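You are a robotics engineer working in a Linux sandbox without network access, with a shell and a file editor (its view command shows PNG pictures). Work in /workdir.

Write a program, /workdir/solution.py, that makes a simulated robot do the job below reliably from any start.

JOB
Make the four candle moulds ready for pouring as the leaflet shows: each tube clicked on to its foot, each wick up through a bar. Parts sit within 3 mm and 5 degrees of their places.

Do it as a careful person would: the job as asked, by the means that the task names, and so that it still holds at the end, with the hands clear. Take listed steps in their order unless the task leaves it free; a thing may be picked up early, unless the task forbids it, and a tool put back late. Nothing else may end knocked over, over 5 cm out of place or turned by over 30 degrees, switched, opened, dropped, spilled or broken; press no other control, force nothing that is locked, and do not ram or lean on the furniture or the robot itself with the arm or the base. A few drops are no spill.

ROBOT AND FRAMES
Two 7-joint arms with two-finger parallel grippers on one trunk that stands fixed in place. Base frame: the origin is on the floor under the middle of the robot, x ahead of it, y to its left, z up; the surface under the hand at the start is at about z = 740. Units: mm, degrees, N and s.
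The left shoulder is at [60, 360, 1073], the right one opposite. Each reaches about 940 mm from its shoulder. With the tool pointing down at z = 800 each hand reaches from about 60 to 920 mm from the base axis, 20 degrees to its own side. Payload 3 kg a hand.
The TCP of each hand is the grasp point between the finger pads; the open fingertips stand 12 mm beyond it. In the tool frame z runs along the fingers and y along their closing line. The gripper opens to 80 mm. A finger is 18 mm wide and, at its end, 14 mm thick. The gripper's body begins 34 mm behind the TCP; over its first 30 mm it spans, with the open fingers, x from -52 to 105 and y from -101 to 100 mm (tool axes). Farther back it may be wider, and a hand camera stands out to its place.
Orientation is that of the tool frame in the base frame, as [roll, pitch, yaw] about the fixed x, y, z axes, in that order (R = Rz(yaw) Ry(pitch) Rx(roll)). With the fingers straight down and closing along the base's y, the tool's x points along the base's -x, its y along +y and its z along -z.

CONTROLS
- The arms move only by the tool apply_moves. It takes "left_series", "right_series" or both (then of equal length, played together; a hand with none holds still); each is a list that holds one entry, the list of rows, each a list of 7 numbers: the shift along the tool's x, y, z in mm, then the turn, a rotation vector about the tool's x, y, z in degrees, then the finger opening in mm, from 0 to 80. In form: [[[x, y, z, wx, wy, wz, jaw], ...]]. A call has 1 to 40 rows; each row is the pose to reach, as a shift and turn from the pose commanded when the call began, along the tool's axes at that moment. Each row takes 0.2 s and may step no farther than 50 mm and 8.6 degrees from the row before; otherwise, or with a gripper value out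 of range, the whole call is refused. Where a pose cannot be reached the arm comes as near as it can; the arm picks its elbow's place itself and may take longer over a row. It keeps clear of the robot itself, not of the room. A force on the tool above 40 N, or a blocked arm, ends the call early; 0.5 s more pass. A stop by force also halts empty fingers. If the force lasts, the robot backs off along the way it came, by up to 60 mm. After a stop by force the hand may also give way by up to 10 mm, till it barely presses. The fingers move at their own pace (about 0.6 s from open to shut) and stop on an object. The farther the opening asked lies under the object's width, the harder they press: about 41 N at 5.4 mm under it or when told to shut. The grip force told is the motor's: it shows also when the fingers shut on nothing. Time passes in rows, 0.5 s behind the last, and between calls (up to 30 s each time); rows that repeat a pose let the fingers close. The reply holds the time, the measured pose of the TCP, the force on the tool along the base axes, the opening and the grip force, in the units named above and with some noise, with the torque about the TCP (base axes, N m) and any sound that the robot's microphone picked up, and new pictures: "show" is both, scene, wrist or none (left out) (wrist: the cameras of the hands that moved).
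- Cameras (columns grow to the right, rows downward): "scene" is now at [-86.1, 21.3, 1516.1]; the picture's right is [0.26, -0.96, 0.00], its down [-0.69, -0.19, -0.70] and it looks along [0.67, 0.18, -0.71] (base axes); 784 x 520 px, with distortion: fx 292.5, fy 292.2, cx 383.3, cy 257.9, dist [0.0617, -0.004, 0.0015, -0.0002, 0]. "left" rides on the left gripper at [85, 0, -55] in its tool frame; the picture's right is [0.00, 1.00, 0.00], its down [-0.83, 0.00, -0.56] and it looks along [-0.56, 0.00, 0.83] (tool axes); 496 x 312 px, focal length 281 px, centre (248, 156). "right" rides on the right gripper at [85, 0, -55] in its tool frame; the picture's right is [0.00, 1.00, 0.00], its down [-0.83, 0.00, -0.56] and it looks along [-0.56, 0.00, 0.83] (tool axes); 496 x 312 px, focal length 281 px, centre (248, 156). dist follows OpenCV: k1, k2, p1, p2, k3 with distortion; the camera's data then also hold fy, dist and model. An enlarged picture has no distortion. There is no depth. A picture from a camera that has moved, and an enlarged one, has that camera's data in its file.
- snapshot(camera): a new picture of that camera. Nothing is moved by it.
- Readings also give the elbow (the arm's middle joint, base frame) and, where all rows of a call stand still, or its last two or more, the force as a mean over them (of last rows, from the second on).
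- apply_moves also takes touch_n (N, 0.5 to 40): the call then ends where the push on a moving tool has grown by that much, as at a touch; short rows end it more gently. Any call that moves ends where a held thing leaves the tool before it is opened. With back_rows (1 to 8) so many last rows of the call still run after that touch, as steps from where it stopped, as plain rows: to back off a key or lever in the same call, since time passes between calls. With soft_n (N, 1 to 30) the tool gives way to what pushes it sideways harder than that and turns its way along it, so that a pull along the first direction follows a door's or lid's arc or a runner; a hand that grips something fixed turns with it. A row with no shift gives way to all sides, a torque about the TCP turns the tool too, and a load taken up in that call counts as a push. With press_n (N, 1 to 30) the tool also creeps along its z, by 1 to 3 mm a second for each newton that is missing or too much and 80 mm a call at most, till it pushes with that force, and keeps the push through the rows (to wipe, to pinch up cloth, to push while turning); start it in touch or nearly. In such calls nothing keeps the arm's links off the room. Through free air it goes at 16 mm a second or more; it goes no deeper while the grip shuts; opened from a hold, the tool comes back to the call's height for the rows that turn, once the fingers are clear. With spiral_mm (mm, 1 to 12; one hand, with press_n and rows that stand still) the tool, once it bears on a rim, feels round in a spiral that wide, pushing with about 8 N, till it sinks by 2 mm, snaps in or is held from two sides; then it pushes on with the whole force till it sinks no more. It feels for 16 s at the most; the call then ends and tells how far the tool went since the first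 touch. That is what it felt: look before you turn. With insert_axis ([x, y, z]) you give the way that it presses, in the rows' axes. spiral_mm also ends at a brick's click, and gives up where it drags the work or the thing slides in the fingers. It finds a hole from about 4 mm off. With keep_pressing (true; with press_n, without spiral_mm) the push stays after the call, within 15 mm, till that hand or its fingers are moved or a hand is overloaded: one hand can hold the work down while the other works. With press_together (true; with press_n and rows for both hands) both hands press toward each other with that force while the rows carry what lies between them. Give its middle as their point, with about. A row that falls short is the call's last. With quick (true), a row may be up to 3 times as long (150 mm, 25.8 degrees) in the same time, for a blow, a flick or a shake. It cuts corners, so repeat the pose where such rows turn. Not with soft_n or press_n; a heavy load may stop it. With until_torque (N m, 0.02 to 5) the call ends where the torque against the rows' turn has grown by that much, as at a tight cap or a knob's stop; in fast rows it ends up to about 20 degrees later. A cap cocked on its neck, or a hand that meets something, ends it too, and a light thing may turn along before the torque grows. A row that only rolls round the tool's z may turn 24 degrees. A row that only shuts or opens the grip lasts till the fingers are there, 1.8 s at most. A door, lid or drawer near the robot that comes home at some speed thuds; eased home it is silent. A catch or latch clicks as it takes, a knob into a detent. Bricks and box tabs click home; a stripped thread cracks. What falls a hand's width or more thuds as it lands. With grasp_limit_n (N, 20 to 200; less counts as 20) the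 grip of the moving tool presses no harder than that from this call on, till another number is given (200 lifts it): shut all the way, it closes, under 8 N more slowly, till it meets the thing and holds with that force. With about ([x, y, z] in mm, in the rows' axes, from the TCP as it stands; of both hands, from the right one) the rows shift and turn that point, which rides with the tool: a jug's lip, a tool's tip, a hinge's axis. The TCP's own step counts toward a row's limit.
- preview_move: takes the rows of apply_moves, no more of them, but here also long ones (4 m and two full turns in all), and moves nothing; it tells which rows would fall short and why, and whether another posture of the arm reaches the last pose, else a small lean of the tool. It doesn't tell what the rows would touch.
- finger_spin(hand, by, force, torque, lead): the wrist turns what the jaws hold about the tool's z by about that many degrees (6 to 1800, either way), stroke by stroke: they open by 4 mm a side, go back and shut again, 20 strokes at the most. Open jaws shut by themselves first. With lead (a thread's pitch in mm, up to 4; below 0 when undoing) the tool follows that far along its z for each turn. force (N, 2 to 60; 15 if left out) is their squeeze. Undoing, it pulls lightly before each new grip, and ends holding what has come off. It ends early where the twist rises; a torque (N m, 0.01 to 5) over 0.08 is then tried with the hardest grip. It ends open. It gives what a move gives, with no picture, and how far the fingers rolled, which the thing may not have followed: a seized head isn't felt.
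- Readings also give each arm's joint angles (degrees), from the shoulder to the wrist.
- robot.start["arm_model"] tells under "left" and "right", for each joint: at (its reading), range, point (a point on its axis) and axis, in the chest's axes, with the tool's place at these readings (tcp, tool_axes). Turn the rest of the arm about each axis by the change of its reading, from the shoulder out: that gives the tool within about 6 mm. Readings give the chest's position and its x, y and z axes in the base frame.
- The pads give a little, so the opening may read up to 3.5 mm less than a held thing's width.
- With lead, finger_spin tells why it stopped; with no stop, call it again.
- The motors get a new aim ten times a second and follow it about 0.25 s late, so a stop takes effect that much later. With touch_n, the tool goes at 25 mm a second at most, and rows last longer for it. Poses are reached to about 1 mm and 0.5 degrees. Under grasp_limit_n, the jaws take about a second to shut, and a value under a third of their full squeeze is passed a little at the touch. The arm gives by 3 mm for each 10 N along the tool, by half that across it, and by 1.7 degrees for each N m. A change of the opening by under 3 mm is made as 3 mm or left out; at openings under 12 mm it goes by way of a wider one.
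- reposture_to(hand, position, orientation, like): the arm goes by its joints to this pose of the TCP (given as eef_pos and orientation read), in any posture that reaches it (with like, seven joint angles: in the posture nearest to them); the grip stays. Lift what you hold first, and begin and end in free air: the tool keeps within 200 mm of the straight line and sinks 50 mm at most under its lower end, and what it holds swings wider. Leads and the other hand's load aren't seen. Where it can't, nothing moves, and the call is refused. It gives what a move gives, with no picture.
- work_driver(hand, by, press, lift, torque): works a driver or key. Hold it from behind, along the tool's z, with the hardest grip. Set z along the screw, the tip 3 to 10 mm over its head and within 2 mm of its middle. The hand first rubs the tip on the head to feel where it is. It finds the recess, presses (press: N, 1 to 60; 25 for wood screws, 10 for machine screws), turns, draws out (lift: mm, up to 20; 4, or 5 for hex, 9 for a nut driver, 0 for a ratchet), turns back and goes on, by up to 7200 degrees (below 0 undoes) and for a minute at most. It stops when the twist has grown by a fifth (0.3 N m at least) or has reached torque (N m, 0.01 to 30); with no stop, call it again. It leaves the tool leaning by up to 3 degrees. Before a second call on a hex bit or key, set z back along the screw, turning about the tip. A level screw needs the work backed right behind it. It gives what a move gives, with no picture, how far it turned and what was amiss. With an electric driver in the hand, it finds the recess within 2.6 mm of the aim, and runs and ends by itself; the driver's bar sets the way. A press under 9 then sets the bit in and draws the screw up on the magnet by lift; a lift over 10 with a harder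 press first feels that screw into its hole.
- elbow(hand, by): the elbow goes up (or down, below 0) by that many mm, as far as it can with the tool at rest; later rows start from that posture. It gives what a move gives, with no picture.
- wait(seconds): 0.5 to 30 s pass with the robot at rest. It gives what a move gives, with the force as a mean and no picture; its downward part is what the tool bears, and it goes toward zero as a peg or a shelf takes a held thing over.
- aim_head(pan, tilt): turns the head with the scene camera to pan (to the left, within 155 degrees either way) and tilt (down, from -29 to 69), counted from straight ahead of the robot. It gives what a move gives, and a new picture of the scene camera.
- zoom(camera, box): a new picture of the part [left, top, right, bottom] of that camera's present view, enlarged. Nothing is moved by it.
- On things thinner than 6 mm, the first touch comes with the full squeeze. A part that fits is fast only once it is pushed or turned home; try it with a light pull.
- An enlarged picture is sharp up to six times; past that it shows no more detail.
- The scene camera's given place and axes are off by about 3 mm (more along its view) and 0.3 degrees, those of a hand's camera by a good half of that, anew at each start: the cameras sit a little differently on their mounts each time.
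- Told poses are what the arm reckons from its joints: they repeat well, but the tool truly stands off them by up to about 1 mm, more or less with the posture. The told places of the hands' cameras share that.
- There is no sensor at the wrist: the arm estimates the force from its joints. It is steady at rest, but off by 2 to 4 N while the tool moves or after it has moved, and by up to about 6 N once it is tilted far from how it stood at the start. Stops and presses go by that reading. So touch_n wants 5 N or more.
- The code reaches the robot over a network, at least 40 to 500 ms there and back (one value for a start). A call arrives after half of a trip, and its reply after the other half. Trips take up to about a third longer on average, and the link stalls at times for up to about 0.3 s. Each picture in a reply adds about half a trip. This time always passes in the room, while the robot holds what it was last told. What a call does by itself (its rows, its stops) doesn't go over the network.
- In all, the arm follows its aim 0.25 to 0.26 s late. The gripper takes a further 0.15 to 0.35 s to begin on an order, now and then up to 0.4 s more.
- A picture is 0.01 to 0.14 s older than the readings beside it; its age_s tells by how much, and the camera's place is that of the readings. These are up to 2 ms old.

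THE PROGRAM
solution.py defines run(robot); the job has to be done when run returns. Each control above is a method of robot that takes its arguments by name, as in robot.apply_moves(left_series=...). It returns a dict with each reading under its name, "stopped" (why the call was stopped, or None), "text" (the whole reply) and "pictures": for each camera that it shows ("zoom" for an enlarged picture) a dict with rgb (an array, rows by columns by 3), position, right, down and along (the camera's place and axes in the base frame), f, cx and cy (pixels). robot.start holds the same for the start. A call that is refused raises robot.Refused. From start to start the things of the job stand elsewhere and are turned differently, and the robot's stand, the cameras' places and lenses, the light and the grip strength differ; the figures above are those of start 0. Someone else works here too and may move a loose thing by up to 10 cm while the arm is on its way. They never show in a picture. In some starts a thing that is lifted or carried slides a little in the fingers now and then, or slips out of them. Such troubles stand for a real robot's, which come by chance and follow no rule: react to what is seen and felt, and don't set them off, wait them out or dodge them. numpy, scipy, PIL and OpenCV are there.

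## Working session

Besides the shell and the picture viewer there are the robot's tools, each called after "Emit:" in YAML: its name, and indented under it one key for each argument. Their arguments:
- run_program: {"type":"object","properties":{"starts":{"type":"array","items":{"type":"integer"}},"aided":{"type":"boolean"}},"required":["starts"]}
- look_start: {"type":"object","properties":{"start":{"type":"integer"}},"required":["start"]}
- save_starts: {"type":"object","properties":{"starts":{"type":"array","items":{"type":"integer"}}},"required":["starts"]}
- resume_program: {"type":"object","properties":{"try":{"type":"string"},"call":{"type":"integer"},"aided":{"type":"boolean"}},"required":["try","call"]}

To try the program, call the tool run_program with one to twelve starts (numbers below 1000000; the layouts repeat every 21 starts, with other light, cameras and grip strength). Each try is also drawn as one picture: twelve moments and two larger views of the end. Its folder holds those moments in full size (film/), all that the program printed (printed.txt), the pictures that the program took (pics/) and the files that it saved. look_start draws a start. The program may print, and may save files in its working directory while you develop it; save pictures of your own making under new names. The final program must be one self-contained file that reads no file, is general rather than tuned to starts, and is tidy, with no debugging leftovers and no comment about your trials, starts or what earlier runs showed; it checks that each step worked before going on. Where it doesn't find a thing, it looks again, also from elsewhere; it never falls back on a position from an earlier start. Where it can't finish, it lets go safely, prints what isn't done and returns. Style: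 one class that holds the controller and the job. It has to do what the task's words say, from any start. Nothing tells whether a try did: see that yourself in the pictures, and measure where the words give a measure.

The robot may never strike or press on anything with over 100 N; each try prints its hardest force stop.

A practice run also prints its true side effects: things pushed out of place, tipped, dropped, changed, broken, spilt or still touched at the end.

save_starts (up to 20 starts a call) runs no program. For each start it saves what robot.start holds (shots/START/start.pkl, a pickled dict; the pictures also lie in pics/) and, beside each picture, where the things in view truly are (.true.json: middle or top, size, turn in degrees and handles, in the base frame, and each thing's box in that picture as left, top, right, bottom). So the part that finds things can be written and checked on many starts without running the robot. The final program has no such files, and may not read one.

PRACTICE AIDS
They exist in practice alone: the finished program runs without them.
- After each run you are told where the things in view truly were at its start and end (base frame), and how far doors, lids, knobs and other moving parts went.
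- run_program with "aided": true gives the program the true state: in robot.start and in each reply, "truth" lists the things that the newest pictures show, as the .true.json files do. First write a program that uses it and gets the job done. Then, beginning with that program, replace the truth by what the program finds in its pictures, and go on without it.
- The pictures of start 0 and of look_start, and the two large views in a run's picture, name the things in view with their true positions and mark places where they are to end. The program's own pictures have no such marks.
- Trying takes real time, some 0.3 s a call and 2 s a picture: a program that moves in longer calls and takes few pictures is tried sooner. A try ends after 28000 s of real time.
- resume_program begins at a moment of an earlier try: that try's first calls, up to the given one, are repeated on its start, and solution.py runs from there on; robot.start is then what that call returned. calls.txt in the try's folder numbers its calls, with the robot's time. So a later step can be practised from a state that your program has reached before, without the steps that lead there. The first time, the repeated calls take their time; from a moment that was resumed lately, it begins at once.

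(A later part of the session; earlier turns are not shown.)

View /workdir/runs/046_start318/film.png

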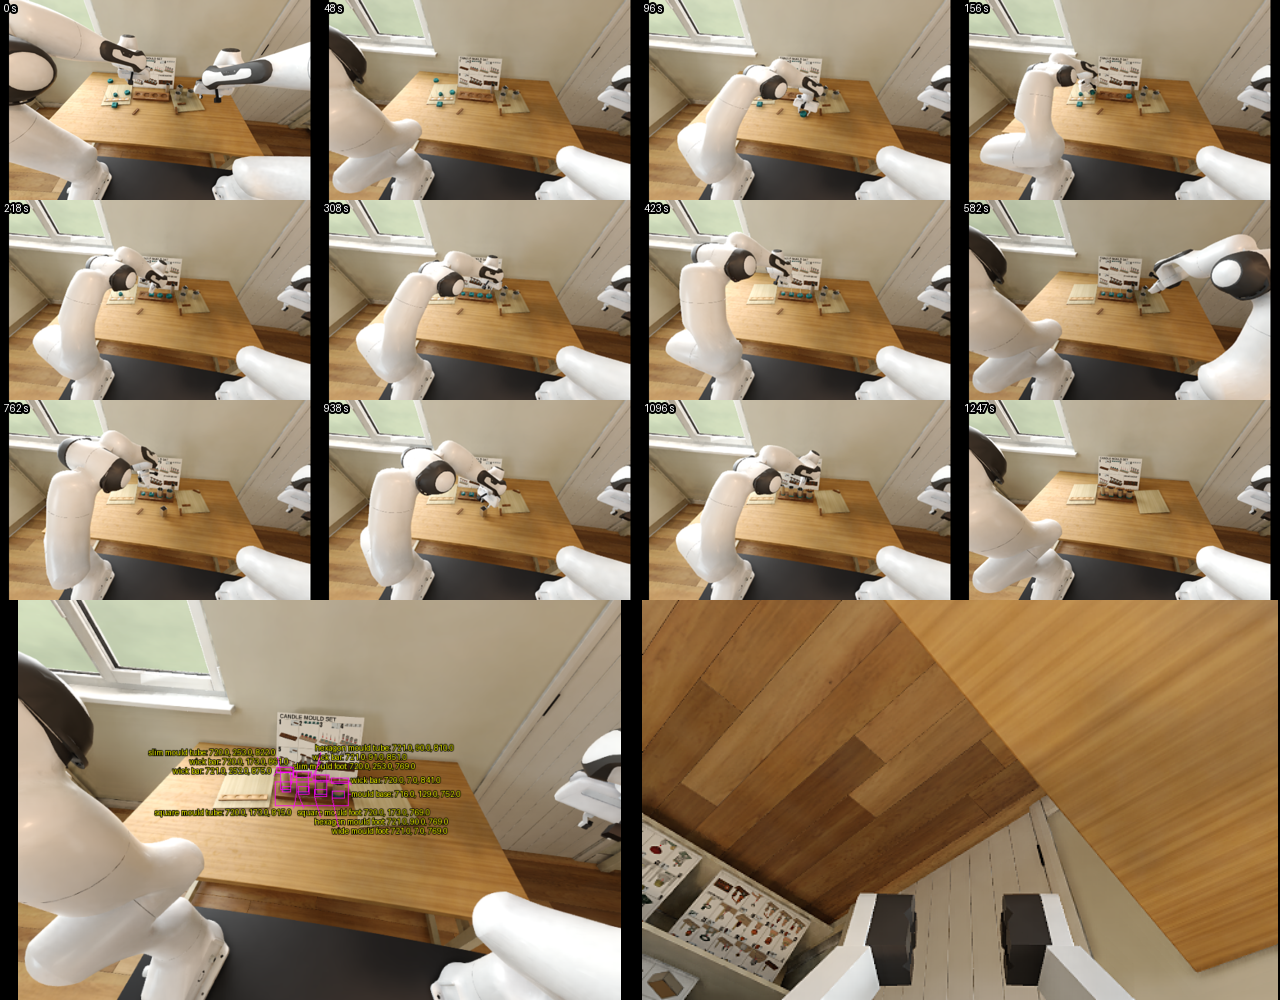

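```bash
cd /workdir && cat tools/mont.py; for s in 315 317 318 320 322 324 326 328 329 331 332 335; do echo $s $(md5sum < runs/046_start$s/solution.py | cut -c1-8) $(ls runs/046_start$s/pics/*_zoom.png | tail -4 | xargs -n1 basename) "|" $(tail -1 runs/046_start$s/printed.txt); done
i=0; for grp in "315 317 318 320" "322 324 326 328" "329 331 332 335"; do i=$((i+1)); f=""; for s in $grp; do f="$f $(ls runs/046_start$s/pics/*_zoom.png | tail -4)"; done; python tools/mont.py /tmp/m$i.png 4 0.5 $f; done; ls -la /tmp/m1.png /tmp/m2.png /tmp/m3.png
```

```text
import sys
from PIL import Image, ImageDraw
out=sys.argv[1]; cols=int(sys.argv[2]); sc=float(sys.argv[3]); fs=sys.argv[4:]
ims=[Image.open(f).convert('RGB') for f in fs]
w=int(max(i.width for i in ims)*sc); h=int(max(i.height for i in ims)*sc)
W=Image.new('RGB',(cols*w,((len(ims)+cols-1)//cols)*h))
for k,(i,f) in enumerate(zip(ims,fs)):
    s=min(w/i.width,h/i.height)
    j=i.resize((int(i.width*s),int(i.height*s)),Image.LANCZOS); ImageDraw.Draw(j).text((3,3),f.split('/')[-1],fill=(255,255,0))
    W.paste(j,((k%cols)*w,(k//cols)*h))
W.save(out)
315 b175e1d7 767_zoom.png 768_zoom.png 769_zoom.png 770_zoom.png | All four moulds are ready.
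317 b175e1d7 606_zoom.png 607_zoom.png 608_zoom.png 609_zoom.png | All four moulds are ready.
318 b175e1d7 812_zoom.png 813_zoom.png 814_zoom.png 815_zoom.png | All four moulds are ready.
320 b175e1d7 685_zoom.png 686_zoom.png 687_zoom.png 688_zoom.png | All four moulds are ready.
322 b175e1d7 703_zoom.png 704_zoom.png 705_zoom.png 706_zoom.png | All four moulds are ready.
324 b175e1d7 567_zoom.png 568_zoom.png 569_zoom.png 570_zoom.png | All four moulds are ready.
326 b175e1d7 619_zoom.png 620_zoom.png 621_zoom.png 622_zoom.png | All four moulds are ready.
328 b175e1d7 609_zoom.png 610_zoom.png 611_zoom.png 612_zoom.png | All four moulds are ready.
329 b175e1d7 580_zoom.png 581_zoom.png 582_zoom.png 583_zoom.png | All four moulds are ready.
331 b175e1d7 583_zoom.png 584_zoom.png 585_zoom.png 586_zoom.png | All four moulds are ready.
332 b175e1d7 537_zoom.png 538_zoom.png 539_zoom.png 540_zoom.png | All four moulds are ready.
335 b175e1d7 537_zoom.png 538_zoom.png 539_zoom.png 540_zoom.png | All four moulds are ready.
-rw-r--r-- 1 agent agent 850867 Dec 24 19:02 /tmp/m1.png
-rw-r--r-- 1 agent agent 805398 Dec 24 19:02 /tmp/m2.png
-rw-r--r-- 1 agent agent 824338 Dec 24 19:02 /tmp/m3.png
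```

View /tmp/m1.png

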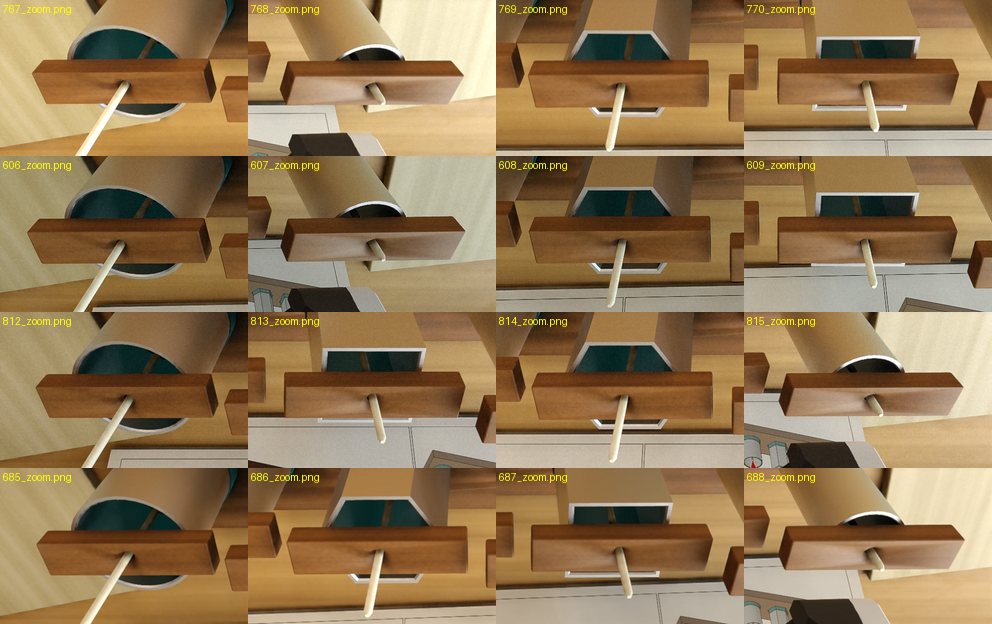

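View /tmp/m2.png

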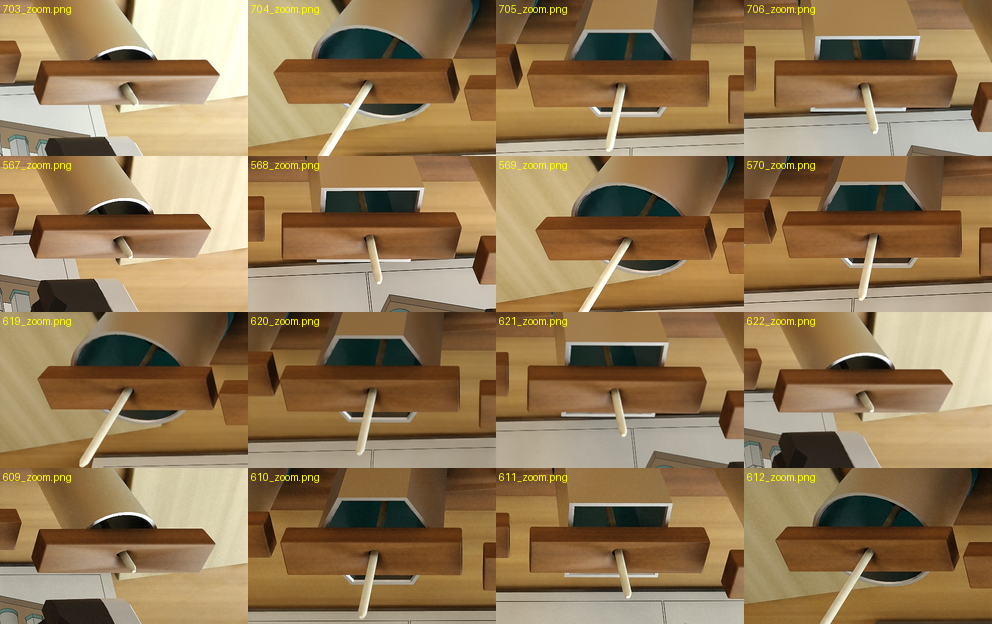

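View /tmp/m3.png

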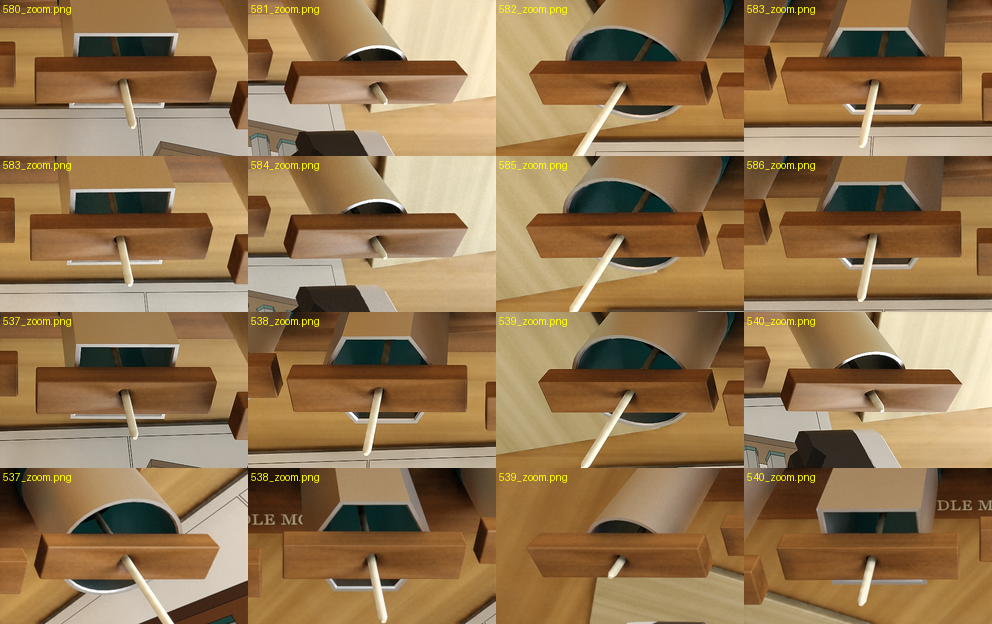

